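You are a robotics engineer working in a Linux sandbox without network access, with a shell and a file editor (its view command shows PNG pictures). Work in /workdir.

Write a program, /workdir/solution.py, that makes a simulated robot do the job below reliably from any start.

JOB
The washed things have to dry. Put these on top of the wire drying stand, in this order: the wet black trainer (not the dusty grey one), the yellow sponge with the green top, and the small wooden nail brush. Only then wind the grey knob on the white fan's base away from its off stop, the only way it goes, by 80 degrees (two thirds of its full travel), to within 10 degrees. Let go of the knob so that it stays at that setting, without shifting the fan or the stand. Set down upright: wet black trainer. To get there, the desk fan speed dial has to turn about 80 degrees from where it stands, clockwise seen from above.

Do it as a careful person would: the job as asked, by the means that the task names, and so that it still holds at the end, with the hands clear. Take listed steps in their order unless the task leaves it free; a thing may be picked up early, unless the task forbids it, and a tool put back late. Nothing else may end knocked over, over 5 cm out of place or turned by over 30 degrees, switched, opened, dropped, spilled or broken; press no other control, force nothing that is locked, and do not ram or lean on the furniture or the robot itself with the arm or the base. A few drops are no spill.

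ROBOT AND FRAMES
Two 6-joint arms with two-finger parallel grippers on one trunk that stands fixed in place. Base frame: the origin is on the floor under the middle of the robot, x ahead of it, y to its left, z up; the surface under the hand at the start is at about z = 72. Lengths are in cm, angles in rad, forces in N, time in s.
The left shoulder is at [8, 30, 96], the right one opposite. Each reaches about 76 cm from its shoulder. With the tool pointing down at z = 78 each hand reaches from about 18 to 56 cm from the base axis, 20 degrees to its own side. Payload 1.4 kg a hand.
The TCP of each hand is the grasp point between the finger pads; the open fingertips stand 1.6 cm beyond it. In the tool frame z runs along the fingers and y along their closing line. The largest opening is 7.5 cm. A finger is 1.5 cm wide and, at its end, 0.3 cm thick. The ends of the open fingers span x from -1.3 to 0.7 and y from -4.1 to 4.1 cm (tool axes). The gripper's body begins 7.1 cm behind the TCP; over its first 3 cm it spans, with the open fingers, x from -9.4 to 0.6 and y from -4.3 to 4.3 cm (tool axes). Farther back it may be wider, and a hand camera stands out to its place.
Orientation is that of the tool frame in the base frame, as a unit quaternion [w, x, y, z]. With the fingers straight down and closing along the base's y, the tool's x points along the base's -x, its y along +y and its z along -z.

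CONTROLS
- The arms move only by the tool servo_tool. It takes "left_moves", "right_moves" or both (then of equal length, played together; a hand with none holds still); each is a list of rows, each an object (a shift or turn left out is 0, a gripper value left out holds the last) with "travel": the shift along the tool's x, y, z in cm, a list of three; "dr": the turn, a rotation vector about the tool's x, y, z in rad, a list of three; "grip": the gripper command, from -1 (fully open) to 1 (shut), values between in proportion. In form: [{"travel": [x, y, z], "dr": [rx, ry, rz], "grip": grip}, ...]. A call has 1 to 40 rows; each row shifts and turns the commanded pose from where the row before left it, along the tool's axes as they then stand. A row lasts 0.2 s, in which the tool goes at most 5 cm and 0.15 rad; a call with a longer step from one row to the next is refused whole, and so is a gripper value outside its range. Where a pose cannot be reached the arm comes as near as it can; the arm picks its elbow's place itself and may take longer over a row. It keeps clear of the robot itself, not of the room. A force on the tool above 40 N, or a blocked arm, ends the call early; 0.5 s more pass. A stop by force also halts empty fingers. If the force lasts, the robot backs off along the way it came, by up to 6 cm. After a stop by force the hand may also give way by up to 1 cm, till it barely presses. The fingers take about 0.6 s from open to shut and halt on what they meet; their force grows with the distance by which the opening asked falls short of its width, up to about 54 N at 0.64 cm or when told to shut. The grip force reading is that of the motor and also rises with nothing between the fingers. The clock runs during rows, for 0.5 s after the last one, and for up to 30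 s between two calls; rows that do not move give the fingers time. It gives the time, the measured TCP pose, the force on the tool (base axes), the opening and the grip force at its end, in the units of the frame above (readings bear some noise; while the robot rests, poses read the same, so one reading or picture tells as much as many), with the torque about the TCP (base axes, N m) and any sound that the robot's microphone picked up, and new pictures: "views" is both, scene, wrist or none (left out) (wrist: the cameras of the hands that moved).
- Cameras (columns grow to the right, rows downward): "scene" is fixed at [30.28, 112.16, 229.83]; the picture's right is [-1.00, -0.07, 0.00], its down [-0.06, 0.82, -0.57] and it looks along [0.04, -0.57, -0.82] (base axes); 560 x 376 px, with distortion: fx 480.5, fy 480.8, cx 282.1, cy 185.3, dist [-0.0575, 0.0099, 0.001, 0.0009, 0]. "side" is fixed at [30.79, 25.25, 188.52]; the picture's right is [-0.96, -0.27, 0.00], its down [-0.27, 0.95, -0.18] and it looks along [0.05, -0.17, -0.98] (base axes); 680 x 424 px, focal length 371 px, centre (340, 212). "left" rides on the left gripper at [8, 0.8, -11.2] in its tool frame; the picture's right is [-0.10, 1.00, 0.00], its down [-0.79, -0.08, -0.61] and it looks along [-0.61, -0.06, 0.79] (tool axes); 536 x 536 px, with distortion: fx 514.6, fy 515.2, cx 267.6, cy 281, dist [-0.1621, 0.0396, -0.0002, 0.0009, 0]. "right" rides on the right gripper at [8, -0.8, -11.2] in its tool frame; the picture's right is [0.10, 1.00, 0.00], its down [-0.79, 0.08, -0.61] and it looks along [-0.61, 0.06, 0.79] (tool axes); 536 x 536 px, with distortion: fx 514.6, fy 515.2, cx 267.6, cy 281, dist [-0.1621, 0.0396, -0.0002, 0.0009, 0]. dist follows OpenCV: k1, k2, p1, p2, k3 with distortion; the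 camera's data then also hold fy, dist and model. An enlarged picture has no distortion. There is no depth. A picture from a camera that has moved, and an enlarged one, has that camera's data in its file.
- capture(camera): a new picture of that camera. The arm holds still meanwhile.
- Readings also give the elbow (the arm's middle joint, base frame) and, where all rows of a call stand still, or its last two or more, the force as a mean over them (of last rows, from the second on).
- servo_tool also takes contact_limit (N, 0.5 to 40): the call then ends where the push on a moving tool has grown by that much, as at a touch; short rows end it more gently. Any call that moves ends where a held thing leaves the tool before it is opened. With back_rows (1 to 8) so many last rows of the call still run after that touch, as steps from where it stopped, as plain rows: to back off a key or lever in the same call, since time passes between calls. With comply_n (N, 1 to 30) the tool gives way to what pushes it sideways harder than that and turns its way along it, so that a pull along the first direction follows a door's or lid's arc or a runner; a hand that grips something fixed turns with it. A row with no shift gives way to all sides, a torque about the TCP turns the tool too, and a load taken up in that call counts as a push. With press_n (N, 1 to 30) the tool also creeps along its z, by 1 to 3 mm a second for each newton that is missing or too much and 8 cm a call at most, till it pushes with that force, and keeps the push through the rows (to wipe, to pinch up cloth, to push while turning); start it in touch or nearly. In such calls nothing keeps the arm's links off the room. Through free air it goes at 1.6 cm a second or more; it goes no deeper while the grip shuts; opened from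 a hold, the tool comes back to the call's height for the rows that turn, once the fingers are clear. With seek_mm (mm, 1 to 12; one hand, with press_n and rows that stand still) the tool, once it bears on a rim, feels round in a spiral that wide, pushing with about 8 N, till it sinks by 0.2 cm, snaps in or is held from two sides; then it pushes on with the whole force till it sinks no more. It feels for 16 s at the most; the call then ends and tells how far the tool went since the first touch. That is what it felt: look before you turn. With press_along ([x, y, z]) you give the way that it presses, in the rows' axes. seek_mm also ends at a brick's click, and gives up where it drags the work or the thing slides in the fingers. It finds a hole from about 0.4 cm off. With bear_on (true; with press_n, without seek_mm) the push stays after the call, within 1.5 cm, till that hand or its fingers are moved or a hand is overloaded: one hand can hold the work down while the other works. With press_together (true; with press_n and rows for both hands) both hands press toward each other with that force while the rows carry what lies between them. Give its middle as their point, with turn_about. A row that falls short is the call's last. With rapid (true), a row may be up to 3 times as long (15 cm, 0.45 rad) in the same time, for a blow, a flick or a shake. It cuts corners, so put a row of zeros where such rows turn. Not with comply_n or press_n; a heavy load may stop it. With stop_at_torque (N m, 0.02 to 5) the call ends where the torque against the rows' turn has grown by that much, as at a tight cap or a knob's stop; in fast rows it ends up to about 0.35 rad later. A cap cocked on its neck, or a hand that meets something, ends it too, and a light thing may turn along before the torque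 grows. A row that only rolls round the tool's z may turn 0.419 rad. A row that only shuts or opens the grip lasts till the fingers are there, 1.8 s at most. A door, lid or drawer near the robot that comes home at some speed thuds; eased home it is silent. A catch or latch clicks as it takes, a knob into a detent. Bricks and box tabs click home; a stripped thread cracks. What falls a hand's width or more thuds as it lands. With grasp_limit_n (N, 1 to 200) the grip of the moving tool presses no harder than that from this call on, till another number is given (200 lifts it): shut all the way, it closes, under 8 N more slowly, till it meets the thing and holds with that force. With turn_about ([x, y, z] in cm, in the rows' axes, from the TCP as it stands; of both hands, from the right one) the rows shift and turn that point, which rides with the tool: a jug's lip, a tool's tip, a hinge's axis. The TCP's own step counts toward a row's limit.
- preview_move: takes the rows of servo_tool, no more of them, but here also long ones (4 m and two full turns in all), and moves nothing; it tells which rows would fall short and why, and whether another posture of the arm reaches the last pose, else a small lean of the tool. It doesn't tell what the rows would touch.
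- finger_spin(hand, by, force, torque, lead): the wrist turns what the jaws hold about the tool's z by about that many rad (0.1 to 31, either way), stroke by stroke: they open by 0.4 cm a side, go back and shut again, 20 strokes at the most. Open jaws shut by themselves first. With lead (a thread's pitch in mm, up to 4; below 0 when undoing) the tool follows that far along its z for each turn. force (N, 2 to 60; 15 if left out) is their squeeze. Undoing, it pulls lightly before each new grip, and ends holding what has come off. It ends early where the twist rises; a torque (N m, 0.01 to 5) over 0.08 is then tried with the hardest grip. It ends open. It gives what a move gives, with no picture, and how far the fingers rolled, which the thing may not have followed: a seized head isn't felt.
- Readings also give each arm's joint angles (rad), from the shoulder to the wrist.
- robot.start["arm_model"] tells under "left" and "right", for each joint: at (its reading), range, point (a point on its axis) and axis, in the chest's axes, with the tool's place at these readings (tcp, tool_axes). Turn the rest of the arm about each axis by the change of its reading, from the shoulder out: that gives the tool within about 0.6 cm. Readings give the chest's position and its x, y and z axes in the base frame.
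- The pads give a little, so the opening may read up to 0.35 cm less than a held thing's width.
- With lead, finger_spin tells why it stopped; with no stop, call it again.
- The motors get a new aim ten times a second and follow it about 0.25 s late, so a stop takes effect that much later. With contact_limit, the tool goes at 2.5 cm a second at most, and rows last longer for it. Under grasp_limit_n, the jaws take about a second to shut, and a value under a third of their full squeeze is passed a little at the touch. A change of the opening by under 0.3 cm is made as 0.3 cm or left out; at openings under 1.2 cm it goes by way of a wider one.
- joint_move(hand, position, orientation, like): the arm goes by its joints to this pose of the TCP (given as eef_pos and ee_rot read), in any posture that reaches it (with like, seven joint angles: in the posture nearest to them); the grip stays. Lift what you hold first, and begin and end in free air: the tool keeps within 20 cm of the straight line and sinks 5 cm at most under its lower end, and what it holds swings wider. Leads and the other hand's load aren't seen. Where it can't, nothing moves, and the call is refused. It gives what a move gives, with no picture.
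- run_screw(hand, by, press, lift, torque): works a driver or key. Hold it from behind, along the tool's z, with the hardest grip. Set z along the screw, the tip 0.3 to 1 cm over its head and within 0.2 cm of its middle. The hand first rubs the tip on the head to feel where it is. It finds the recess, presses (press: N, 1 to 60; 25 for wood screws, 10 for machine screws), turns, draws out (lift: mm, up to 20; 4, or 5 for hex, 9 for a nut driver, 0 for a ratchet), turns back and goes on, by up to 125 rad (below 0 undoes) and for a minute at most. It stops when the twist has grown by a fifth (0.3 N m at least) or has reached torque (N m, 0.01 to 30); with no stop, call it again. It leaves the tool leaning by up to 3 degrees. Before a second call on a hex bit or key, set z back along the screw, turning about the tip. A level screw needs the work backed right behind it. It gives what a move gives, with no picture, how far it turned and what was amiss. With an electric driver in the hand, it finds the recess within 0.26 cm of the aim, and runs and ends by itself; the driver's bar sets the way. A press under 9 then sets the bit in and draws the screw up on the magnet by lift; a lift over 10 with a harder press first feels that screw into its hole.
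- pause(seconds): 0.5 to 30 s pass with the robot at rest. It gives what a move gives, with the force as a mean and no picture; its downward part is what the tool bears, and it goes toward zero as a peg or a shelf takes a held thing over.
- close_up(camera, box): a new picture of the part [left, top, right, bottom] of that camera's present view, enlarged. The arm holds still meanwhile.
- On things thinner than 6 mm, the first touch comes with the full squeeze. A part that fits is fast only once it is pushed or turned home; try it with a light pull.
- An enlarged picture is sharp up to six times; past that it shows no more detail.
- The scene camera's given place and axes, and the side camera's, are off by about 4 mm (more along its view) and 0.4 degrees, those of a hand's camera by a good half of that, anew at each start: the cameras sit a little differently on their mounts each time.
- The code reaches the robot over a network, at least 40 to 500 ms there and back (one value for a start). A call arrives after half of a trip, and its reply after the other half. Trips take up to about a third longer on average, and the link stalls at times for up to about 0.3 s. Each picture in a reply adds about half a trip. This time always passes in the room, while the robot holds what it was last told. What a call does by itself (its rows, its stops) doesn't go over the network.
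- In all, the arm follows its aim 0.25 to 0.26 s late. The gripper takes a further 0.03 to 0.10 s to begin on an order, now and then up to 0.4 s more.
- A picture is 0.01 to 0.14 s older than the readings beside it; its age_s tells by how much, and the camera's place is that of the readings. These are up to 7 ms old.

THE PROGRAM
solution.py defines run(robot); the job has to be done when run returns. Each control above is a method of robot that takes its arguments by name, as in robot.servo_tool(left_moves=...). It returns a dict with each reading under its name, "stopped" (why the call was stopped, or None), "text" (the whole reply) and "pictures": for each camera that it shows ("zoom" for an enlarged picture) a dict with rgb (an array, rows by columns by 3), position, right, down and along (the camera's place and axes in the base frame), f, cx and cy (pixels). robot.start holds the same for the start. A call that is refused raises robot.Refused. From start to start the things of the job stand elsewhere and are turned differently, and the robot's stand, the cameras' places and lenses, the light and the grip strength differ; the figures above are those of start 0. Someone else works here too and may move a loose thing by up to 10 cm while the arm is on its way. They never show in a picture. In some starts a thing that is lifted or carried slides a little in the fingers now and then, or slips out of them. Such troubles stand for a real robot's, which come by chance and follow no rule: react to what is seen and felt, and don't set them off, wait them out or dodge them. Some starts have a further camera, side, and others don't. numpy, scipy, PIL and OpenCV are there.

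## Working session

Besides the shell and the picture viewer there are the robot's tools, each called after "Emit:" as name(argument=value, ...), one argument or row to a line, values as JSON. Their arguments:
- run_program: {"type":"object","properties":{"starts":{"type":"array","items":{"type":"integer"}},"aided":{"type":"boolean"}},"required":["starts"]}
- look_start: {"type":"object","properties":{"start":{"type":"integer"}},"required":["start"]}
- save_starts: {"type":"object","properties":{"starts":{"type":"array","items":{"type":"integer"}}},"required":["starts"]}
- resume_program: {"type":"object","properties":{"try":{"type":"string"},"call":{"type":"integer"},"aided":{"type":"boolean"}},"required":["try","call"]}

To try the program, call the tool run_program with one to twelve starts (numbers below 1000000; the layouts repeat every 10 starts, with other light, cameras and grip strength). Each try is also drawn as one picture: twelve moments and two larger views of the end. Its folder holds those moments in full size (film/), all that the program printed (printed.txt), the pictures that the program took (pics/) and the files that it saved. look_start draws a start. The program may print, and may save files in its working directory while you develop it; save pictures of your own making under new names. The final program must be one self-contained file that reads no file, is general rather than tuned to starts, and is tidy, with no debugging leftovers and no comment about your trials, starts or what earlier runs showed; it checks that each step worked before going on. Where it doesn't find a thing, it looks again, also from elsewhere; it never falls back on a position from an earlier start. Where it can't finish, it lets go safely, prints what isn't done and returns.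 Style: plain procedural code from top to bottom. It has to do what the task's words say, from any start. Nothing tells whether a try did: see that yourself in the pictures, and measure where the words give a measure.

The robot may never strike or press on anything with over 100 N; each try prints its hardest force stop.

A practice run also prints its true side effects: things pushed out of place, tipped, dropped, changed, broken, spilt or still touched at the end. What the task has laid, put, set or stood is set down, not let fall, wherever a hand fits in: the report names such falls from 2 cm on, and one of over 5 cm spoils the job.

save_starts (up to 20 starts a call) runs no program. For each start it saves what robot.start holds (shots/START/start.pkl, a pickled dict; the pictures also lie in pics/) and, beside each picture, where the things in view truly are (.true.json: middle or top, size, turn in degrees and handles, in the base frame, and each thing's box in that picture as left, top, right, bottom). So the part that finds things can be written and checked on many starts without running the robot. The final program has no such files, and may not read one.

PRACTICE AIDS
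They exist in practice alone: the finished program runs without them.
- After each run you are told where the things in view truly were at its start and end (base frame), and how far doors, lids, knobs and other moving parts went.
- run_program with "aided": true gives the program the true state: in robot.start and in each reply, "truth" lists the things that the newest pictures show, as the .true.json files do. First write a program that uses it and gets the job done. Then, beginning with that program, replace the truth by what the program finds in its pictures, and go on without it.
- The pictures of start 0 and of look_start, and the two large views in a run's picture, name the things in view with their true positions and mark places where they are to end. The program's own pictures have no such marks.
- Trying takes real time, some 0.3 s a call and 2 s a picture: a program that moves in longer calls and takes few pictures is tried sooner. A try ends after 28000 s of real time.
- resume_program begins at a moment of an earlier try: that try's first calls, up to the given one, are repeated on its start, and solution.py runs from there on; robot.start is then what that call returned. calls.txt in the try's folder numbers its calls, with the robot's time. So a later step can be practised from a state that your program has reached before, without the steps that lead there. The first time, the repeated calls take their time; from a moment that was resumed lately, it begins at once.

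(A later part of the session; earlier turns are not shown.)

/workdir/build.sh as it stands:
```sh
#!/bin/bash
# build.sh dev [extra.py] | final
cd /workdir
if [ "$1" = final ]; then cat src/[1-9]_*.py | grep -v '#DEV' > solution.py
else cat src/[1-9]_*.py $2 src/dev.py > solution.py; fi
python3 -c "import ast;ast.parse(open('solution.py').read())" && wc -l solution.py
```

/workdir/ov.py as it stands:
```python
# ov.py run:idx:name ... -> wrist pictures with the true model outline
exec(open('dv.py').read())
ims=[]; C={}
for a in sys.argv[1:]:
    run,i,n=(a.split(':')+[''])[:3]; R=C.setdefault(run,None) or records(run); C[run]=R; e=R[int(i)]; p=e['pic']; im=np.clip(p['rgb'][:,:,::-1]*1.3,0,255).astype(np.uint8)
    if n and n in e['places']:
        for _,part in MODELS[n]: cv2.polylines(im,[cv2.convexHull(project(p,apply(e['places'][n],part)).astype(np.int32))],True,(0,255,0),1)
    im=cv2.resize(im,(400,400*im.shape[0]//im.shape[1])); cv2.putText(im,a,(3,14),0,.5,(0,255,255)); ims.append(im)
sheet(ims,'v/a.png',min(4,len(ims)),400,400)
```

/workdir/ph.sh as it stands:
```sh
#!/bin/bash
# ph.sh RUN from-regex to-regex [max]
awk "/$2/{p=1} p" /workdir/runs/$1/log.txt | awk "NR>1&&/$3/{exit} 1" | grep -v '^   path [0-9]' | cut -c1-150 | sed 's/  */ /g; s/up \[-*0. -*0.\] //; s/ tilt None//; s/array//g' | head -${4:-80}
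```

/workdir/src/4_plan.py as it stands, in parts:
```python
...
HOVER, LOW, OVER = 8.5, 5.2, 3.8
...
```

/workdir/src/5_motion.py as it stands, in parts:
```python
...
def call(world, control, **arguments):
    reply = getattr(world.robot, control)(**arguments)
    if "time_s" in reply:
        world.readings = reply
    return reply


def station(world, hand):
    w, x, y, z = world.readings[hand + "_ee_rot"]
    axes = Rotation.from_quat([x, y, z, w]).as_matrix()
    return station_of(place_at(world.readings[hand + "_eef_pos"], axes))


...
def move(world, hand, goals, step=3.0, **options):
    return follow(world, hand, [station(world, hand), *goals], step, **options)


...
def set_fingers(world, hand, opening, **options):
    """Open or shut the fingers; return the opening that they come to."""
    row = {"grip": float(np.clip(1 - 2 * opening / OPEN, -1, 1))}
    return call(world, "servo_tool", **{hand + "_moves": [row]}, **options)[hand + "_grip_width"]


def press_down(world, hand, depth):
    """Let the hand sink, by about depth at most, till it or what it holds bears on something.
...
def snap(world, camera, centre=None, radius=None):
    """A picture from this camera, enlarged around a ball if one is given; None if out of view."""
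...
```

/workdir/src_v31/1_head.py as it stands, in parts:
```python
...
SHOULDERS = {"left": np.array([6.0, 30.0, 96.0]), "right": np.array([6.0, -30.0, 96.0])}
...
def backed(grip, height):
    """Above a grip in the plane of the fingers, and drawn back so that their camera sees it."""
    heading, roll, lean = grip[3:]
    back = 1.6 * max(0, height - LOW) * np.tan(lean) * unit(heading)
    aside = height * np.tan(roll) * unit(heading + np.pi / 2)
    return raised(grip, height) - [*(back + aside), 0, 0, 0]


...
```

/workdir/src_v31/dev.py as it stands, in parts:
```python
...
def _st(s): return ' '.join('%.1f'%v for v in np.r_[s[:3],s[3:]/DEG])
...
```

Emit:
run_program(
  starts=[104,107,111,112,113,114,115,116,118,119],
  aided=true,
)

```text
start 104: the program ran to its end; ended at 322 s after 137 calls; force stops 0; side effects: none; picture: runs/038_start104/film.png
truly, at the start (base frame, cm): wet trainer middle [32.7, 36.1, 77.5], turned 26.0 degrees; wire drying stand top [53.4, -0.4, 84.8], turned 166.0 degrees; sponge middle [29.0, -14.1, 73.6]; nail brush middle [27.9, 9.2, 73.7], turned -127.0 degrees; desk fan speed dial middle [56.3, -33.2, 76.7], turned to 0.0 degrees (shut 0.0, open 120.0); desk fan vanes middle [58.5, -35.0, 98.5], turned to -0.6 degrees (shut 0.0, open 180.0); desk fan middle [61.7, -37.6, 91.9], turned -129.0 degrees; wire drying stand middle [53.4, -0.4, 78.4], turned 166.0 degrees; desk fan cord middle [76.3, -47.8, 73.2]
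truly, at the end (base frame, cm): wet trainer middle [51.8, 6.5, 90.3], turned -28.0 degrees; wire drying stand top [53.4, -0.4, 84.8], turned 166.0 degrees; sponge middle [56.3, -9.2, 86.4]; nail brush middle [43.5, -6.0, 86.5], turned 148.0 degrees; desk fan speed dial middle [56.3, -33.1, 76.7], turned to 78.7 degrees (shut 0.0, open 120.0); desk fan vanes middle [58.5, -34.9, 98.5], turned to 110342.5 degrees (shut 0.0, open 180.0); desk fan middle [61.7, -37.6, 91.9], turned -130.0 degrees
truly, parts that move: desk fan speed dial turns from 0 (shut) to 120 (open) degrees: 0 at the start, 0 to 78.7 on the way, 78.7 at the end; desk fan vanes turns from 0 (shut) to 180 (open) degrees: -0.6 at the start, -0.6 to 110342 on the way, 110342 at the end
Done: trainer, sponge and brush are on the stand, and the knob is set.

start 107: the program ran to its end; ended at 297 s after 141 calls; force stops 0; side effects: none; picture: runs/038_start107/film.png
truly, at the start (base frame, cm): wet trainer middle [43.2, 36.4, 77.5], turned 170.0 degrees; wire drying stand top [58.0, 5.5, 84.8], turned 83.0 degrees; sponge middle [44.2, -23.5, 73.6]; nail brush middle [36.4, 16.0, 73.7], turned 152.0 degrees; desk fan speed dial middle [66.3, -28.2, 76.7], turned to 0.0 degrees (shut 0.0, open 120.0); desk fan vanes middle [68.5, -30.0, 98.5], turned to -0.6 degrees (shut 0.0, open 180.0); wire drying stand middle [58.0, 5.5, 78.4], turned 83.0 degrees; desk fan middle [71.7, -32.6, 91.9], turned -129.0 degrees
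truly, at the end (base frame, cm): wet trainer middle [56.5, 17.5, 90.3], turned 151.0 degrees; wire drying stand top [58.0, 5.5, 84.8], turned 83.0 degrees; sponge middle [56.8, -2.9, 86.4]; nail brush middle [52.0, 6.4, 86.5], turned 156.0 degrees; desk fan speed dial middle [66.3, -28.1, 76.7], turned to 77.3 degrees (shut 0.0, open 120.0)
truly, parts that move: desk fan speed dial turns from 0 (shut) to 120 (open) degrees: 0 at the start, 0 to 77.3 on the way, 77.3 at the end; desk fan vanes turns from 0 (shut) to 180 (open) degrees: -0.6 at the start, -0.6 to 67330.6 on the way, 67330.6 at the end
Done: trainer, sponge and brush are on the stand, and the knob is set.

start 111: the program ran to its end; ended at 345 s after 138 calls; force stops 0; side effects: none; picture: runs/038_start111/film.png
truly, at the start (base frame, cm): wet trainer middle [33.0, 32.4, 77.5], turned -66.0 degrees; wire drying stand top [58.2, 3.7, 84.8], turned -93.0 degrees; sponge middle [34.2, -17.0, 73.6]; nail brush middle [38.3, 10.6, 73.7], turned 118.0 degrees; desk fan speed dial middle [61.3, -28.2, 76.7], turned to 0.0 degrees (shut 0.0, open 120.0); desk fan vanes middle [63.5, -30.0, 98.5], turned to -0.6 degrees (shut 0.0, open 180.0); desk fan middle [66.7, -32.6, 91.9], turned -129.0 degrees; wire drying stand middle [58.2, 3.7, 78.4], turned -93.0 degrees
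truly, at the end (base frame, cm): wet trainer middle [59.1, 9.3, 90.3], turned -61.0 degrees; wire drying stand top [58.2, 3.7, 84.8], turned -93.0 degrees; sponge middle [54.3, -4.8, 86.4]; nail brush middle [48.9, 5.9, 86.5], turned 68.0 degrees; desk fan speed dial middle [61.3, -28.1, 76.7], turned to 78.6 degrees (shut 0.0, open 120.0); desk fan vanes middle [63.5, -30.0, 98.5], turned to 119602.1 degrees (shut 0.0, open 180.0)
truly, parts that move: desk fan speed dial turns from 0 (shut) to 120 (open) degrees: 0 at the start, 0 to 78.6 on the way, 78.6 at the end; desk fan vanes turns from 0 (shut) to 180 (open) degrees: -0.6 at the start, -0.6 to 119602 on the way, 119602 at the end
Done: trainer, sponge and brush are on the stand, and the knob is set.

start 112: the program ran to its end; ended at 327 s after 151 calls; force stops 0; side effects: none; picture: runs/038_start112/film.png
truly, at the start (base frame, cm): wet trainer middle [42.0, 41.7, 77.5], turned -95.0 degrees; wire drying stand top [60.4, 4.9, 84.8], turned -96.0 degrees; sponge middle [46.3, -22.0, 73.6]; nail brush middle [35.2, 1.8, 73.7], turned 12.0 degrees; desk fan speed dial middle [66.3, -28.2, 76.7], turned to 0.0 degrees (shut 0.0, open 120.0); desk fan vanes middle [68.5, -30.0, 98.5], turned to -0.6 degrees (shut 0.0, open 180.0); desk fan middle [71.7, -32.6, 91.9], turned -129.0 degrees; wire drying stand middle [60.4, 4.9, 78.4], turned -96.0 degrees
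truly, at the end (base frame, cm): wet trainer middle [60.4, 11.4, 90.3], turned -42.0 degrees; wire drying stand top [60.4, 5.1, 84.8], turned -96.0 degrees; sponge middle [65.3, -4.3, 86.4]; nail brush middle [53.1, -3.6, 86.5], turned 33.0 degrees; desk fan speed dial middle [66.3, -28.2, 76.7], turned to 78.5 degrees (shut 0.0, open 120.0)
truly, parts that move: desk fan speed dial turns from 0 (shut) to 120 (open) degrees: 0 at the start, 0 to 78.6 on the way, 78.5 at the end; desk fan vanes turns from 0 (shut) to 180 (open) degrees: -0.6 at the start, -0.6 to 64300.1 on the way, 64300.1 at the end
Done: trainer, sponge and brush are on the stand, and the knob is set.

start 113: the program ran to its end; ended at 184 s after 81 calls; force stops 0; side effects: none; picture: runs/038_start113/film.png
truly, at the start (base frame, cm): wet trainer middle [49.3, 30.1, 77.5], turned 180.0 degrees; wire drying stand top [58.8, 0.8, 84.8], turned -180.0 degrees; sponge middle [33.5, -22.6, 73.6]; nail brush middle [28.6, 0.5, 73.7], turned 42.0 degrees; desk fan speed dial middle [61.3, -28.2, 76.7], turned to 0.0 degrees (shut 0.0, open 120.0); desk fan vanes middle [63.5, -30.0, 98.5], turned to -0.6 degrees (shut 0.0, open 180.0); desk fan middle [66.7, -32.6, 91.9], turned -129.0 degrees; wire drying stand middle [58.8, 0.8, 78.4], turned -180.0 degrees
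truly, at the end (base frame, cm): wet trainer middle [52.3, 7.6, 90.3], turned 155.0 degrees; wire drying stand top [58.8, 0.8, 84.8], turned -180.0 degrees; sponge middle [62.4, -7.0, 86.4]; nail brush middle [28.6, 0.5, 73.7], turned 42.0 degrees; desk fan speed dial middle [61.3, -28.2, 76.7], turned to 0.0 degrees (shut 0.0, open 120.0); desk fan vanes middle [63.5, -30.0, 98.5], turned to -0.6 degrees (shut 0.0, open 180.0)
truly, parts that move: desk fan speed dial turns from 0 (shut) to 120 (open) degrees: 0 at the start, 0 to 0 on the way, 0 at the end; desk fan vanes turns from 0 (shut) to 180 (open) degrees: -0.6 at the start, -0.6 to -0.6 on the way, -0.6 at the end
Not done: sponge on the stand, brush on the stand, knob set (the sponge clings to the fingers).

start 114: the program ran to its end; ended at 421 s after 91 calls; force stops 0; side effects: wet shoe was dropped, not set down; wet trainer was let fall 10 cm into its place; picture: runs/038_start114/film.png
truly, at the start (base frame, cm): wet trainer middle [32.7, 36.1, 77.5], turned 26.0 degrees; wire drying stand top [53.4, -0.4, 84.8], turned 166.0 degrees; sponge middle [29.0, -14.1, 73.6]; nail brush middle [27.9, 9.2, 73.7], turned -127.0 degrees; desk fan speed dial middle [56.3, -33.2, 76.7], turned to 0.0 degrees (shut 0.0, open 120.0); desk fan vanes middle [58.5, -35.0, 98.5], turned to -0.6 degrees (shut 0.0, open 180.0); desk fan middle [61.7, -37.6, 91.9], turned -129.0 degrees; wire drying stand middle [53.4, -0.4, 78.4], turned 166.0 degrees; desk fan cord middle [76.3, -47.8, 73.2]
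truly, at the end (base frame, cm): wet trainer middle [37.1, 19.4, 79.1], turned 31.0 degrees; wire drying stand top [53.4, -0.4, 84.8], turned 166.0 degrees; sponge middle [29.0, -14.1, 73.6]; nail brush middle [27.7, 8.9, 73.7], turned -127.0 degrees; desk fan speed dial middle [56.3, -33.2, 76.7], turned to 0.0 degrees (shut 0.0, open 120.0); desk fan vanes middle [58.5, -35.0, 98.5], turned to -0.6 degrees (shut 0.0, open 180.0); desk fan middle [61.7, -37.6, 91.9], turned -129.0 degrees
truly, parts that move: desk fan speed dial turns from 0 (shut) to 120 (open) degrees: 0 at the start, 0 to 0 on the way, 0 at the end; desk fan vanes turns from 0 (shut) to 180 (open) degrees: -0.6 at the start, -0.6 to -0.6 on the way, -0.6 at the end
Not done: trainer on the stand, sponge on the stand, brush on the stand, knob set (the trainer could not be taken, or did not stay on the stand).

start 115: the program ran to its end; ended at 304 s after 144 calls; force stops 0; side effects: none; picture: runs/038_start115/film.png
truly, at the start (base frame, cm): wet trainer middle [51.5, 33.1, 77.5], turned -178.0 degrees; wire drying stand top [53.1, 4.3, 84.8], turned -80.0 degrees; sponge middle [38.5, -26.2, 73.6]; nail brush middle [29.2, 6.0, 73.7], turned 65.0 degrees; desk fan speed dial middle [61.3, -28.2, 76.7], turned to 0.0 degrees (shut 0.0, open 120.0); desk fan vanes middle [63.5, -30.0, 98.5], turned to -0.6 degrees (shut 0.0, open 180.0); desk fan middle [66.7, -32.6, 91.9], turned -129.0 degrees; wire drying stand middle [53.1, 4.3, 78.4], turned -80.0 degrees
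truly, at the end (base frame, cm): wet trainer middle [51.7, 10.0, 90.3], turned 169.0 degrees; wire drying stand top [53.1, 4.3, 84.8], turned -80.0 degrees; sponge middle [59.8, -3.1, 86.4]; nail brush middle [47.0, -4.5, 86.5], turned 82.0 degrees; desk fan speed dial middle [61.3, -28.2, 76.7], turned to 78.8 degrees (shut 0.0, open 120.0); desk fan vanes middle [63.5, -30.0, 98.5], turned to 93106.6 degrees (shut 0.0, open 180.0)
truly, parts that move: desk fan speed dial turns from 0 (shut) to 120 (open) degrees: 0 at the start, 0 to 78.8 on the way, 78.8 at the end; desk fan vanes turns from 0 (shut) to 180 (open) degrees: -0.6 at the start, -0.6 to 93106.6 on the way, 93106.6 at the end
Done: trainer, sponge and brush are on the stand, and the knob is set.

start 116: the program ran to its end; ended at 328 s after 137 calls; force stops 0; side effects: none; picture: runs/038_start116/film.png
truly, at the start (base frame, cm): wet trainer middle [53.0, 39.5, 77.5], turned 133.0 degrees; wire drying stand top [49.1, 2.7, 84.8], turned 91.0 degrees; sponge middle [29.5, -24.0, 73.6]; nail brush middle [29.2, 13.4, 73.7], turned -105.0 degrees; desk fan speed dial middle [61.3, -28.2, 76.7], turned to 0.0 degrees (shut 0.0, open 120.0); desk fan vanes middle [63.5, -30.0, 98.5], turned to -0.6 degrees (shut 0.0, open 180.0); desk fan middle [66.7, -32.6, 91.9], turned -129.0 degrees; wire drying stand middle [49.1, 2.7, 78.4], turned 91.0 degrees
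truly, at the end (base frame, cm): wet trainer middle [41.2, 4.4, 90.3], turned 89.0 degrees; wire drying stand top [49.1, 2.7, 84.8], turned 91.0 degrees; sponge middle [54.8, -3.7, 86.4]; nail brush middle [54.2, 10.9, 86.5], turned -61.0 degrees; desk fan speed dial middle [61.3, -28.2, 76.7], turned to 77.9 degrees (shut 0.0, open 120.0); desk fan vanes middle [63.5, -30.0, 98.5], turned to 113033.4 degrees (shut 0.0, open 180.0)
truly, parts that move: desk fan speed dial turns from 0 (shut) to 120 (open) degrees: 0 at the start, 0 to 77.9 on the way, 77.9 at the end; desk fan vanes turns from 0 (shut) to 180 (open) degrees: -0.6 at the start, -0.6 to 113033 on the way, 113033 at the end
Done: trainer, sponge and brush are on the stand, and the knob is set.

start 118: the program ran to its end; ended at 365 s after 154 calls; force stops 0; side effects: none; picture: runs/038_start118/film.png
truly, at the start (base frame, cm): wet trainer middle [36.9, 36.9, 77.5], turned 47.0 degrees; wire drying stand top [49.9, 3.6, 84.8], turned 176.0 degrees; sponge middle [30.0, -29.0, 73.6]; nail brush middle [24.9, 5.3, 73.7], turned 91.0 degrees; desk fan speed dial middle [56.3, -28.2, 76.7], turned to 0.0 degrees (shut 0.0, open 120.0); wire drying stand middle [49.9, 3.6, 78.4], turned 176.0 degrees; desk fan vanes middle [58.5, -30.0, 98.5], turned to -0.6 degrees (shut 0.0, open 180.0); desk fan middle [61.7, -32.6, 91.9], turned -129.0 degrees
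truly, at the end (base frame, cm): wet trainer middle [51.9, 9.7, 90.3], turned -14.0 degrees; wire drying stand top [49.9, 3.6, 84.8], turned 176.0 degrees; sponge middle [45.9, -1.5, 86.4]; nail brush middle [56.6, -2.9, 86.5], turned 40.0 degrees; desk fan speed dial middle [56.3, -28.2, 76.7], turned to 78.6 degrees (shut 0.0, open 120.0); desk fan vanes middle [58.5, -30.0, 98.5], turned to 137134.3 degrees (shut 0.0, open 180.0); desk fan middle [61.7, -32.6, 91.9], turned -129.0 degrees
truly, parts that move: desk fan speed dial turns from 0 (shut) to 120 (open) degrees: 0 at the start, 0 to 78.6 on the way, 78.6 at the end; desk fan vanes turns from 0 (shut) to 180 (open) degrees: -0.6 at the start, -0.6 to 137134 on the way, 137134 at the end
Done: trainer, sponge and brush are on the stand, and the knob is set.

start 119: the program ran to its end; ended at 310 s after 142 calls; force stops 0; side effects: none; picture: runs/038_start119/film.png
truly, at the start (base frame, cm): wet trainer middle [46.7, 40.6, 77.5], turned -136.0 degrees; wire drying stand top [51.6, 4.8, 84.8], turned 89.0 degrees; sponge middle [28.9, -14.9, 73.6]; nail brush middle [29.2, 14.9, 73.7], turned 52.0 degrees; desk fan speed dial middle [61.3, -28.2, 76.7], turned to 0.0 degrees (shut 0.0, open 120.0); desk fan vanes middle [63.5, -30.0, 98.5], turned to -0.6 degrees (shut 0.0, open 180.0); desk fan middle [66.7, -32.6, 91.9], turned -129.0 degrees; wire drying stand middle [51.6, 4.8, 78.4], turned 89.0 degrees
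truly, at the end (base frame, cm): wet trainer middle [51.6, 13.1, 90.3], turned -167.0 degrees; wire drying stand top [51.6, 4.8, 84.8], turned 89.0 degrees; sponge middle [55.6, -4.4, 86.4]; nail brush middle [43.2, -3.4, 86.5], turned 76.0 degrees; desk fan speed dial middle [61.3, -28.2, 76.7], turned to 78.8 degrees (shut 0.0, open 120.0); desk fan vanes middle [63.5, -30.0, 98.5], turned to 114581.4 degrees (shut 0.0, open 180.0)
truly, parts that move: desk fan speed dial turns from 0 (shut) to 120 (open) degrees: 0 at the start, 0 to 78.8 on the way, 78.8 at the end; desk fan vanes turns from 0 (shut) to 180 (open) degrees: -0.6 at the start, -0.6 to 114581 on the way, 114581 at the end
Done: trainer, sponge and brush are on the stand, and the knob is set.
```

```bash
cd /workdir && ./ph.sh 038_start114 "== plan trainer" "== plan sponge" 62; echo; ./ph.sh 038_start113 "== plan sponge" "== plan brush" 90 | grep -E "clings|truth|PRESS|grip"
```

```text
== plan trainer ('left', '28.0 30.4 77.8 46.1 -8.0 22.0', '0.6', '->', '49.0 6.4 90.6 -23.1 -8.0 22.0', '8.0')
 43.3 l n1 grip -1.00 21.3 33.2 100.2 10.3 0.2 15.1 w 7.49 F [ 0 -2 0] 
 46.5 l n7 25.3 29.5 86.4 45.7 -8.5 21.5 w 7.49 F [1 2 3] 
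 fit collar #4 q 0.71 moved 0.5 err [-0.2 -0.1 0.1 0.1] tilt 0
 48.1 l n4 27.1 31.2 83.7 46.2 -7.9 22.5 w 7.49 F [-2 -2 1] 
 48.9 l n1 27.4 31.4 83.2 46.3 -8.1 22.3 w 7.49 F [-3 -3 2] 
 fit collar #5 q 0.68 moved 0.2 err [-0.1 -0. 0. 0.1] tilt 0
 50.5 l n1 grip -0.17 27.4 31.4 83.1 46.4 -8.0 22.2 w 4.42 F [ 1 -1 1] 
 52.2 l n6 27.6 31.4 81.7 45.9 -7.9 21.7 w 4.42 F [-1 0 3] 
 aside 0.01
 54.2 l n5 27.8 31.1 78.8 45.8 -8.0 21.6 w 4.42 F [0 3 2] 
 truth wet trainer [30.5, 37.3, 77.6] 49.0 1 
 58.3 l n1 grip 1.00 28.5 30.7 78.9 45.2 -9.8 22.2 w 0.58 F [2 1 0] 
 59.6 l n1 grip 1.00 28.5 30.7 79.0 45.3 -9.8 22.1 w 0.54 F [1 0 0] 
 truth wet trainer [27.4, 37.9, 80.4] 51.0 7 
 61.2 l n5 25.7 31.3 82.0 46.9 -5.3 18.6 w 0.54 F [ 1 0 -6] 
 truth wet trainer [28.9, 38.1, 81.6] 50.0 4 
 62.4 l n3 27.1 31.5 83.0 46.4 -7.2 21.4 w 0.54 F [ 0 -1 -1] 
 truth wet trainer [29.0, 38.1, 81.7] 50.0 4 
 63.1 l n1 grip 1.00 27.2 31.5 83.0 46.2 -7.4 21.6 w 0.54 F [ 1 -1 -4] 
 truth wet trainer [37.6, 18.7, 79.0] 38.0 12 
 truth nail brush [27.8, 9.0, 73.7] -127.0 0 
 67.5 l n22 42.6 18.8 97.2 16.4 -7.0 25.4 w 0.0 F [-2 1 -1] STOP stopped in row 13 (left hand): the held thing left the tool; the commanded 
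 68.2 l n1 grip 1.00 42.6 18.8 97.2 16.4 -7.0 25.4 w 0.0 F [-1 0 0] 
 72.1 l n11 21.4 33.0 100.1 10.1 0.2 15.5 w 0.0 F [ 2 -2 2] 
 search trainer #7 q 0.65 (([36.4, 17. , 72. ]), ([0., 0., 1.])) err [-1.2 -1.7 1.1 1. ] tilt 12
 fit trainer #9 q 0.70 moved 0.5 err [-0.9 -1.4 1.1 0.6] tilt 12
== plan trainer ('left', '30.4 15.5 77.8 38.6 8.0 28.0', '3.2', '->', '51.6 10.4 90.6 -23.1 8.0 28.0', '11.1')
 109.3 l n1 grip -1.00 21.2 33.0 100.0 10.1 0.2 15.2 w 7.46 F [-1 -1 1] 
 truth nail brush [27.7, 8.9, 73.7] -127.0 0 
 112.8 l n11 28.5 13.1 86.4 38.2 8.2 27.5 w 7.46 F [-3 5 0] 
 fit collar #10 q 0.47 moved 3.6 err [0.5 0.9 3.5 0.6] tilt 12
 116.7 l n13 27.3 10.3 94.5 38.2 8.7 27.9 w 7.46 F [ 1 1 -2] 
 120.3 l n10 20.8 32.8 99.8 10.6 -0.7 15.3 w 7.46 F [ 0 -1 -3] 
 search trainer #12 q 0.67 (([36.3, 17. , 72. ]), ([0., 0., 1.])) err [-1.3 -1.7 1.1 1.2] tilt 12
 fit trainer #14 q 0.71 moved 0.3 err [-1.1 -1.5 1.1 0.8] tilt 12
== plan trainer ('left', '30.5 15.5 77.8 38.8 8.0 34.0', '2.7', '->', '51.6 10.4 90.6 -23.1 8.0 34.0', '10.5')
 156.9 l n1 grip -1.00 20.8 32.9 99.9 10.6 -0.6 15.6 w 7.46 F [ 0 0 -1] 
 truth wet trainer [37.6, 18.6, 79.0] 38.0 12 
 161.2 l n13 28.0 12.2 86.6 38.3 8.1 33.1 w 7.46 F [-2 2 1] 
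 fit collar #15 q 0.41 moved 3.8 err [0. 0.9 3.8 0.8] tilt 12
 164.9 l n13 26.2 9.3 94.9 38.2 8.1 33.7 w 7.46 F [-1 4 -2] 
 168.5 l n11 20.9 32.7 99.9 10.3 0.0 15.0 w 7.46 F [-2 0 -5] 
 169.3 l n1 grip -1.00 20.9 32.7 99.9 10.3 0.0 15.0 w 7.46 F [-1 -1 -3] 
 171.7 l n5 19.7 25.9 102.3 -16.9 -0.3 14.9 w 7.46 F [-1 2 -3] 
 search trainer #16 q 0.64 (([38.4, 16.7, 72. ]), ([0., 0., 1.])) err [ 0.8 -1.9 1.1 15.5] tilt 12
 176.4 l n5 21.0 32.8 100.4 9.9 0.3 15.3 w 7.46 F [-1 -4 -1] 
== plan trainer ('left', '32.8 13.4 77.8 63.5 8.0 28.0', '0.8', '->', '51.6 10.4 90.6 -23.1 8.0 28.0', '8.7')
 207.2 l n1 grip -1.00 21.0 32.9 100.3 10.1 0.2 15.0 w 7.46 F [ 0 -2 1] 
 truth wet trainer [37.6, 18.6, 79.1] 38.0 12 
 211.3 l n12 32.5 10.9 86.8 63.1 8.0 28.5 w 7.46 F [-2 4 1] 
 fit collar #17 q -0.15 moved 3.3 err [-1.4 -2.9 -1. 15.5] tilt 12
 truth wet trainer [37.6, 18.7, 79.0] 38.0 12 
 214.7 l n13 32.8 8.5 93.7 63.2 7.3 28.2 w 7.46 F [-2 4 -1] 
 218.4 l n11 21.1 32.7 99.8 10.2 0.2 14.2 w 7.46 F [-1 -2 -3] 
 search trainer #19 q 0.67 (([36.4, 17. , 72. ]), ([0., 0., 1.])) err [-1.2 -1.7 1.1 1.5] tilt 12
 fit trainer #21 q 0.70 moved 0.3 err [-1.1 -1.5 1.1 1.1] tilt 12
== plan trainer ('right', '33.7 11.7 77.8 39.1 -8.0 34.0', '2.9', '->', '56.2 -7.8 90.6 41.6 -8.0 34.0', '10.9')
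 250.5 r n1 grip -1.00 20.8 -32.9 99.9 -10.1 -0.1 15.0 w 7.49 F [-1 0 0] 
 truth wet trainer [37.0, 19.5, 79.2] 35.0 12 
 257.1 r n20 30.0 9.6 86.6 38.7 -8.3 33.1 w 7.49 F [-3 -9 2] 
 truth wet trainer [36.8, 19.7, 79.2] 34.0 12 

 96.8 r n1 grip -1.00 21.0 -32.9 99.9 -10.3 -0.2 15.3 w 7.5 F [1 0 1] 
 104.0 r n1 grip -1.00 33.4 -22.1 79.8 -44.0 0.1 42.3 w 7.5 F [0 2 2] 
 truth sponge [33.4, -22.7, 73.6] 
 112.0 r n1 grip 1.00 32.9 -22.0 74.6 -43.1 -0.4 41.7 w 5.33 F [-1 -2 1] 
 truth sponge [33.0, -23.0, 78.3] 
 truth sponge [62.0, -5.9, 91.7] 
 truth sponge [61.9, -6.3, 90.5] 
 truth sponge [62.4, -6.2, 86.4] 
 125.3 r n20 PRESS 61.8 -6.1 87.4 0.9 0.6 43.7 w 5.33 F [1 0 3] 
 truth sponge [62.6, -6.1, 86.4] 
 127.4 r n8 PRESS 62.0 -6.1 87.3 0.9 1.0 44.4 w 5.33 F [2 2 4] 
 truth sponge [62.5, -6.1, 86.4] 
 truth sponge [62.5, -6.2, 86.4] 
 truth sponge [62.7, -6.1, 86.4] 
 131.6 r n1 grip -1.00 62.0 -6.0 87.8 0.9 0.7 44.1 w 7.5 F [-1 0 0] 
 clings? q 0.55 rise 4.5
 truth sponge [62.7, -6.2, 86.4] 
 142.2 r n1 grip 1.00 61.9 -6.2 87.4 1.0 0.3 43.8 w 5.58 F [-1 0 1] 
 143.2 r n1 grip -1.00 61.9 -6.2 87.4 1.0 0.3 43.8 w 7.48 F [-1 1 1] 
 clings? q 0.58 rise 4.3
 153.5 r n1 grip 1.00 61.8 -6.2 87.1 1.1 0.6 43.4 w 5.4 F [0 0 1] 
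 154.5 r n1 grip -1.00 61.8 -6.2 87.1 1.1 0.6 43.4 w 7.5 F [-1 0 0] 
 clings? q 0.57 rise 4.2
 truth sponge [62.8, -6.1, 86.4] 
 165.3 r n1 grip 1.00 62.0 -6.1 87.5 1.1 0.6 43.5 w 5.57 F [-4 -2 0] 
 166.7 r n1 grip -1.00 61.9 -6.0 87.4 1.1 0.6 43.5 w 7.46 F [4 2 0] 
 clings? q 0.58 rise 4.3
 truth sponge [63.0, -6.2, 86.4] 
 177.1 r n1 grip 1.00 61.9 -6.2 87.1 1.4 0.5 43.7 w 5.56 F [2 1 1] 
 178.1 r n1 grip -1.00 61.8 -6.2 87.1 1.4 0.3 43.3 w 7.46 F [-5 -2 -1] 
 truth sponge [62.4, -7.0, 86.4] 
```

View /workdir/runs/038_start114/film.png

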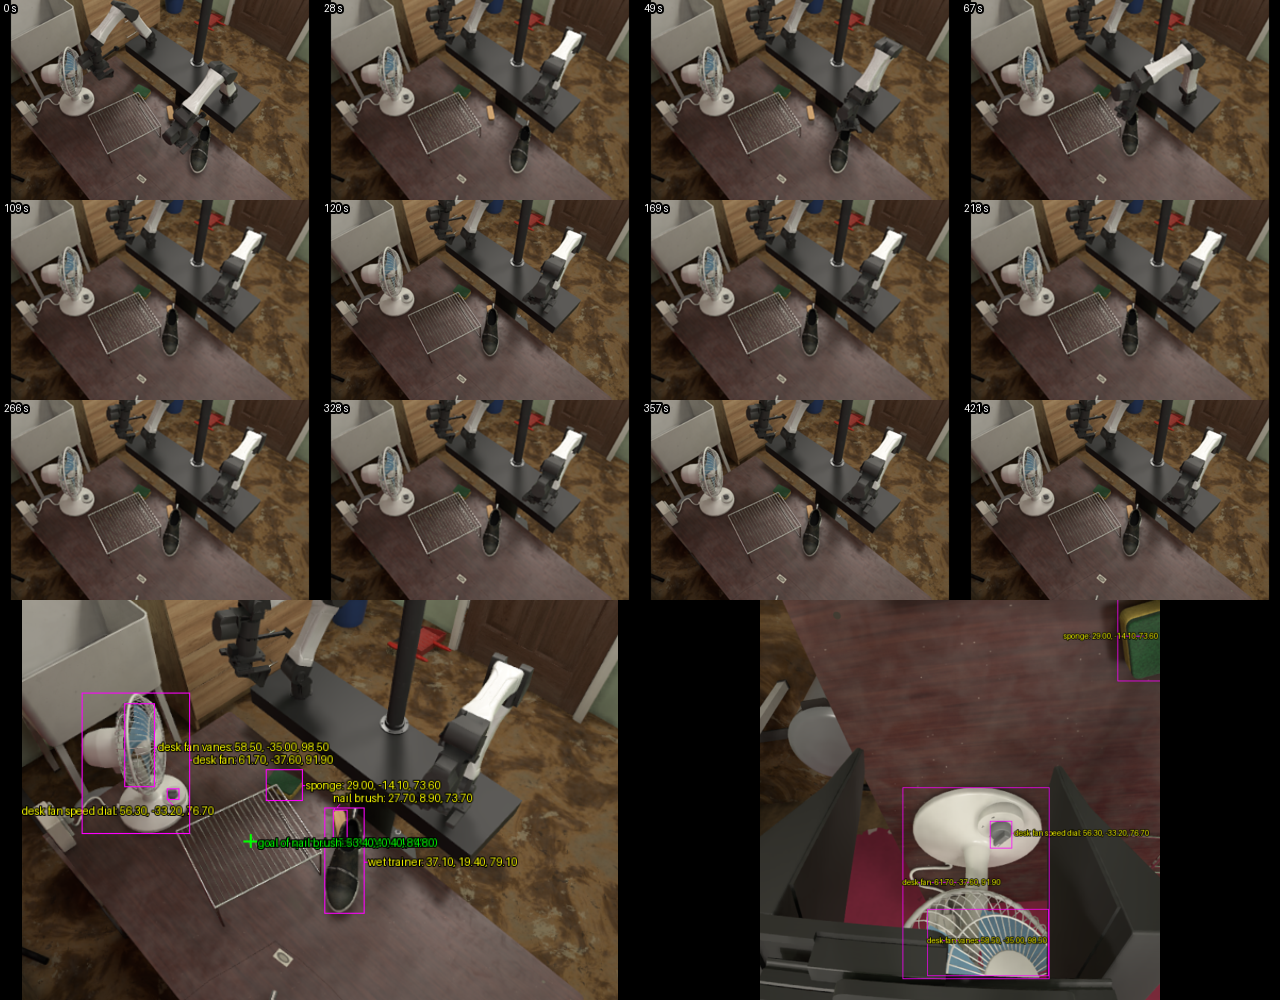

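```bash
cd /workdir && export OMP_NUM_THREADS=1; grep -h "clings" runs/03[18]*/log.txt | awk '{printf "%s/%s ", $3,$5}'; echo; grep -n "fit sponge" runs/038_start113/log.txt; ls -d runs/02[6-9]* runs/030*; python3 ov.py 038_start113:16:sponge 038_start113:17:sponge 031_start107:16:sponge 038_start112:17:sponge | tail -1; for d in runs/038*; do grep -v -E "truth|fit|path" $d/log.txt | awk -v d=${d#runs/} '/== plan/{printf "%s %s %s:",d,substr($3,1,2),$7} /aside/{printf " a%s",$2; f=1; next} f&&/ n[0-9]/{z=$6} f&&/grip 1.00/{printf " z%s w%s | ", $8,$13; f=0}'; echo; done | sed 's/038_start[0-9]* //2g'
```

```text
0.63/0.1 0.93/0.5 0.89/0.4 0.78/0.4 0.65/-0.0 0.78/0.2 0.69/0.0 0.55/-0.3 0.76/0.3 0.87/1.0 0.62/0.0 0.82/0.1 0.80/0.2 0.69/3.6 0.71/2.7 0.55/4.5 0.58/4.3 0.57/4.2 0.58/4.3 0.74/-0.2 0.88/-0.4 0.90/-0.0 0.85/0.8 
54:   fit sponge #10 q 0.84 up [0. 0.] moved 0.6 err [-0.1  0.5  0.4 -0.2] tilt None
57:   fit sponge #11 q 0.87 up [0. 0.] moved 0.5 err [-0.6  0.7  0.4  0.4] tilt None
60:   fit sponge #12 q 0.80 up [0. 0.] moved 0.6 err [-0.1  0.3  0.4  0. ] tilt None
65:   fit sponge #13 q 0.59 up [0. 0.] moved 0.2 err [-0.6  0.7  0.6  0.4] tilt None
runs/026_start80
runs/026_start94
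runs/026_start96
runs/026_start98
runs/027_start94
runs/027_start97
runs/027_start98
runs/028_start94
runs/029_start98
runs/030_start94
038_start104 tr 77.8: a-0.28 z78.7 w0.88 | sp 74.3: a-0.03 z74.3 w5.6 | br 74.3: a0.12 z74.1 w3.56 | 
038_start107 tr 77.8: a0.13 z78.6 w0.92 | sp 74.3: a-0.48 a0.11 z75.0 w5.35 | br 74.3: a-0.10 z75.4 w3.56 | 
038_start111 tr 77.8: a0.06 z78.2 w0.84 | sp 74.3: a0.24 a-0.02 z74.9 w5.33 | br 74.5: a-0.19 z75.7 w3.74 | 
038_start112 tr 77.8: a0.51 a0.00 z78.2 w1.3 | sp 74.3: a0.36 a0.05 z74.3 w5.54 | br 74.3: a0.13 z73.9 w3.56 | 
038_start113 tr 77.8: a-0.05 z79.0 w0.71 | sp 74.3: a0.01 z74.6 w5.33 | 
038_start114 tr 77.8: a0.01 z78.9 w0.58 | tr 77.8:tr 77.8:tr 77.8:tr 77.8:tr 77.8:tr 77.8:tr 77.8:
038_start115 tr 77.8: a-0.13 z78.3 w0.61 | sp 74.3: a-0.20 a0.10 z74.6 w5.28 | br 74.3: a0.23 z74.0 w3.57 | 
038_start116 tr 77.8: a0.05 z78.1 w0.95 | sp 74.3: a-0.03 z74.2 w5.37 | br 74.5: a0.20 z74.8 w3.73 | 
038_start118 tr 77.8: a-0.08 z78.2 w0.87 | sp 74.3: a-0.29 a0.02 z75.0 w5.1 | br 74.3:br 74.3: a-0.27 z73.9 w3.61 | 
038_start119 tr 77.8: a-0.16 z78.7 w1.03 | sp 74.3: a-0.09 z73.9 w5.52 | br 74.3: a-0.07 z74.6 w3.56 | 
```

View /workdir/v/a.png

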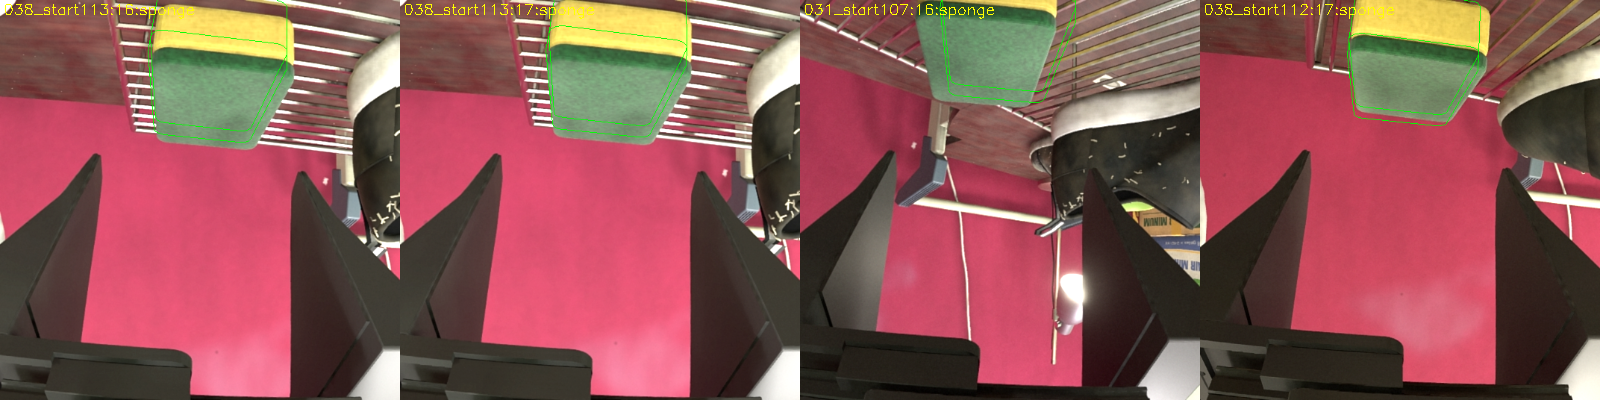

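```bash
cd /workdir && cat x_cling.py; for r in 029_start98 030_start94; do cat runs/$r/printed.txt | tail -5; head -3 runs/$r/calls.txt; done; ./ph.sh 024_start98 "== plan sponge" "search" 60 | tail -14; grep -n -E "^(5[5-9]|6[0-9]|7[0-5]) " runs/024_start98/calls.txt | cut -d: -f2 | tr '\n' ';'
```

```text
def run(robot):
    world = SimpleNamespace(robot=robot, readings=robot.start, places={}, held=None, handled=set(), failed={hand: [] for hand in SHOULDERS})
    now=station(world,'right')
    if now[2]<88: at=np.array([28.4,-12.5,75.4,-73.2*DEG,0,7.1*DEG]); P=place_at([28.2,-12.9,73.1],turn(UP*-74*DEG))
    else: at=np.array([42.2,-2.1,87.5,-23*DEG,0,14.6*DEG]); P=place_at([42.2,-2.1,85.2],turn(UP*-23*DEG))
    held=SimpleNamespace(name='sponge',hand='right',in_hand=np.linalg.inv(tool_place(at))@P,width=6,opening=7.5); hand='right'
    world.places['sponge']=P
    for _ in range(4):
        c=clings(world,held); print('clings',c,_T['sponge']['centre'])
        if not c: break
        reach(world, hand, [backed(at, LOW), at], 0.8)
        set_fingers(world, hand, 0, grasp_limit_n=6); set_fingers(world, hand, 7.5); withdraw(world,hand)
clings True [41.8, -0.6, 90.6]
clings False [43.3, -1.3, 86.4]
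1 2.9 s servo_tool
2 5.3 s servo_tool
3 5.7 s capture
clings True [29.6, -13.3, 79.1]
clings False [28.8, -13.8, 73.6]
1 2.7 s servo_tool
2 5.5 s servo_tool
3 6.7 s servo_tool
 191.2 r n5 24.2 4.4 79.7 89.0 -0.1 35.2 w 7.48 F [-2 -4 2] 
 192.6 r n2 24.4 5.1 78.8 88.7 0.2 35.2 w 7.48 F [-2 -3 1] 
 fit brush #19 q 0.58 moved 1.7 err [-0.7 3.5 -1.3 0.8] tilt 0
 195.3 r n1 grip -0.65 24.4 5.3 78.9 88.6 -0.1 35.5 w 6.18 F [-2 -4 2] 
 197.2 r n3 23.9 3.6 77.7 90.5 -0.2 34.4 w 6.18 F [ 0 1 -1] 
 198.4 r n1 24.0 3.4 77.6 90.8 0.2 35.0 w 6.18 F [1 3 0] 
 199.7 r n1 24.1 3.7 77.4 90.9 -0.5 35.7 w 6.18 F [0 1 3] 
 201.5 r n3 23.9 3.3 75.2 90.8 0.0 35.0 w 6.18 F [-2 -2 2] 
 202.9 r n2 23.7 3.2 73.8 90.8 0.5 34.3 w 6.18 F [-1 -3 2] 
 204.1 r n1 24.0 3.6 73.7 90.9 0.1 35.2 w 6.18 F [-2 -2 2] 
 fit brush #20 q 0.15 moved 1.3 err [-0.2 2.3 -1.3 0.8] tilt 0
 truth nail brush [24.2, -0.2, 73.7] 94.0 0 
 208.0 r n1 grip 1.00 24.2 3.8 73.8 90.9 -0.4 35.7 w 3.37 F [-2 -2 3] 
 209.7 r n1 grip 1.00 24.2 3.8 73.8 91.0 -0.5 35.7 w 3.35 F [0 0 2] 
55 166.0 s servo_tool;56 168.6 s servo_tool;57 169.0 s capture;58 173.6 s servo_tool;59 174.1 s close_up;60 174.8 s close_up;61 181.4 s servo_tool;62 187.0 s servo_tool;63 188.2 s servo_tool;64 188.7 s capture;65 191.2 s servo_tool;66 192.6 s servo_tool;67 193.1 s capture;68 195.3 s servo_tool;69 197.2 s servo_tool;70 198.4 s servo_tool;71 199.7 s servo_tool;72 201.5 s servo_tool;73 202.9 s servo_tool;74 204.1 s servo_tool;75 204.6 s capture;
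```

```bash
cd /workdir && grep -n -B14 -A3 "^ 168.6" runs/024_start98/log.txt | cut -c1-120 | sed 's/  */ /g'; sed -n 50,56p runs/024_start98/calls.txt | tr '\n' ';'; cat > x_t.py <<'E'
def run(robot):
    world = SimpleNamespace(robot=robot, readings=robot.start, places={}, held=None, handled=set(), failed={hand: [] for hand in SHOULDERS})
    hand='right'; call(world,'pause',seconds=.5)
    at=station(world,hand)
    def show(t): r=world.readings; print('%-9s'%t,_st(station(world,hand)),r['right_grip_width'],_T['sponge']['centre'])
    set_fingers(world,hand,7.5); show('open')
    move(world,hand,[backed(at,LOW)],.8); show('up')
    for _ in range(3):
        w=set_fingers(world,hand,0); show('shut')
        if w<.3: break
        press_down(world,hand,LOW+2); show('down'); at=station(world,hand)
        set_fingers(world,hand,7.5); move(world,hand,[backed(at,LOW)],.8); show('up')
E
./build.sh dev x_t.py
```

```text
62- 148.0 r n1 grip 1.00 28.9 -29.2 75.0 37.6 0.3 13.7 w 4.59 F [ 1 -1 0] 
63- truth sponge [29.4, -28.6, 78.1] 
64- 150.8 r n6 28.5 -29.3 79.9 37.6 0.4 13.5 w 3.77 F [-1 1 -2] 
65- path 36.8 -13.7 91.6 -0.1 0.2 13.7 > 41.6 -3.0 91.7 -21.2 0.0 14.0 > 42.0 -2.2 91.8 -22.8 0.0 14.0
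66- truth sponge [42.5, -2.0, 90.7] 
67- 156.0 r n18 42.0 -2.2 92.6 -22.5 0.6 14.1 w 3.77 F [-6 -5 -2] 
68- truth sponge [42.7, -1.8, 90.1] 
69- 157.2 r n1 42.2 -2.1 92.0 -22.9 0.3 14.5 w 3.77 F [-3 -2 1] 
70- fit stand #14 q 0.82 up [0. 0.] moved 0.3 err [-0.3 -0.2 0. 0.7] tilt 0
71- truth sponge [42.7, -1.8, 86.5] 
72- 164.6 r n22 PRESS 42.2 -2.0 88.0 -22.9 0.6 14.6 w 3.78 F [0 1 4] 
73- truth sponge [42.7, -1.7, 86.4] 
74- 166.0 r n1 grip -1.00 42.2 -2.1 87.5 -23.0 0.5 14.6 w 7.48 F [3 2 2] 
75- truth sponge [41.8, -0.6, 90.6] 
76: 168.6 r n8 40.7 -1.8 94.3 -22.8 -1.3 13.4 w 7.48 F [ 0 0 -2] 
77- fit sponge #15 q 0.41 up [ 0. -0.] moved 1.9 err [ 1.8 -1.8 -4.2 -7.4] tilt None
78- path 31.2 -16.7 97.0 -16.6 -0.6 14.2 > 22.4 -30.8 99.6 -10.9 0.0 14.9 > 21.0 -33.0 100.0 -10.0 0.0 15.0
79- truth sponge [22.9, -32.0, 96.6] 
50 156.0 s servo_tool;51 157.2 s servo_tool;52 157.8 s close_up;53 158.5 s close_up;54 164.6 s servo_tool;55 166.0 s servo_tool;56 168.6 s servo_tool;1408 solution.py
```

Emit:
resume_program(
  try="024_start98",
  call=54,
  aided=true,
)

```text
start 98: the program ran to its end; ended at 176 s after 4 calls; force stops 0; side effects: none; picture: runs/039_start98/film.png
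truly, at the start (base frame, cm): wet trainer middle [36.9, 36.9, 77.5], turned 47.0 degrees; wire drying stand top [49.9, 3.6, 84.8], turned 176.0 degrees; sponge middle [30.0, -29.0, 73.6]; nail brush middle [24.9, 5.3, 73.7], turned 91.0 degrees; desk fan speed dial middle [56.3, -28.2, 76.7], turned to 0.0 degrees (shut 0.0, open 120.0); wire drying stand middle [49.9, 3.6, 78.4], turned 176.0 degrees; desk fan vanes middle [58.5, -30.0, 98.5], turned to -0.6 degrees (shut 0.0, open 180.0); desk fan middle [61.7, -32.6, 91.9], turned -129.0 degrees
truly, at the end (base frame, cm): wet trainer middle [51.7, 9.6, 90.3], turned -15.0 degrees; wire drying stand top [49.9, 3.6, 84.8], turned 177.0 degrees; sponge middle [42.8, -1.7, 86.4]; nail brush middle [24.9, 5.3, 73.7], turned 91.0 degrees; desk fan speed dial middle [56.3, -28.2, 76.7], turned to 0.0 degrees (shut 0.0, open 120.0); wire drying stand middle [49.9, 3.6, 78.4], turned 177.0 degrees; desk fan vanes middle [58.5, -30.0, 98.5], turned to -0.6 degrees (shut 0.0, open 180.0); desk fan middle [61.7, -32.6, 91.9], turned -129.0 degrees
truly, parts that move: desk fan speed dial turns from 0 (shut) to 120 (open) degrees: 0 at the start, 0 to 0 on the way, 0 at the end; desk fan vanes turns from 0 (shut) to 180 (open) degrees: -0.6 at the start, -0.6 to -0.6 on the way, -0.6 at the end
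open      42.1 -2.1 87.4 -23.0 0.6 14.5 7.48 [42.8, -1.7, 86.4]
up        42.0 -2.2 92.2 -22.9 -0.4 14.0 7.48 [42.8, -1.7, 86.4]
shut      42.0 -2.2 92.5 -22.9 -0.4 14.0 0.0 [42.8, -1.7, 86.4]
```

```bash
cd /workdir && python3 - <<'E'
s=open('x_t.py').read()
s=s.replace("""    set_fingers(world,hand,7.5); show('open')
    move(world,hand,[backed(at,LOW)],.8); show('up')
""","    show('hanging'); snap(world,hand)\n").replace("press_down(world,hand,LOW+2)","snap(world,hand); press_down(world,hand,LOW+4)")
open('x_t.py','w').write(s)
E
./build.sh dev x_t.py
```

```text
1407 solution.py
```

Emit:
resume_program(
  try="024_start98",
  call=56,
  aided=true,
)

```text
start 98: the program ran to its end; ended at 177 s after 3 calls; force stops 0; side effects: sponge was let fall 3 cm into its place; picture: runs/040_start98/film.png
truly, at the start (base frame, cm): wet trainer middle [36.9, 36.9, 77.5], turned 47.0 degrees; wire drying stand top [49.9, 3.6, 84.8], turned 176.0 degrees; sponge middle [30.0, -29.0, 73.6]; nail brush middle [24.9, 5.3, 73.7], turned 91.0 degrees; desk fan speed dial middle [56.3, -28.2, 76.7], turned to 0.0 degrees (shut 0.0, open 120.0); wire drying stand middle [49.9, 3.6, 78.4], turned 176.0 degrees; desk fan vanes middle [58.5, -30.0, 98.5], turned to -0.6 degrees (shut 0.0, open 180.0); desk fan middle [61.7, -32.6, 91.9], turned -129.0 degrees
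truly, at the end (base frame, cm): wet trainer middle [51.7, 9.6, 90.3], turned -15.0 degrees; wire drying stand top [49.9, 3.6, 84.8], turned 177.0 degrees; sponge middle [40.9, -1.6, 86.4]; nail brush middle [24.9, 5.3, 73.7], turned 91.0 degrees; desk fan speed dial middle [56.3, -28.2, 76.7], turned to 0.0 degrees (shut 0.0, open 120.0); wire drying stand middle [49.9, 3.6, 78.4], turned 177.0 degrees; desk fan vanes middle [58.5, -30.0, 98.5], turned to -0.6 degrees (shut 0.0, open 180.0); desk fan middle [61.7, -32.6, 91.9], turned -129.0 degrees
truly, parts that move: desk fan speed dial turns from 0 (shut) to 120 (open) degrees: 0 at the start, 0 to 0 on the way, 0 at the end; desk fan vanes turns from 0 (shut) to 180 (open) degrees: -0.6 at the start, -0.6 to -0.6 on the way, -0.6 at the end
hanging   40.7 -1.8 94.3 -22.8 -1.3 13.4 7.48 [41.8, -0.6, 90.6]
shut      40.7 -1.7 95.0 -22.9 -0.7 14.1 0.0 [40.9, -1.6, 86.4]
```

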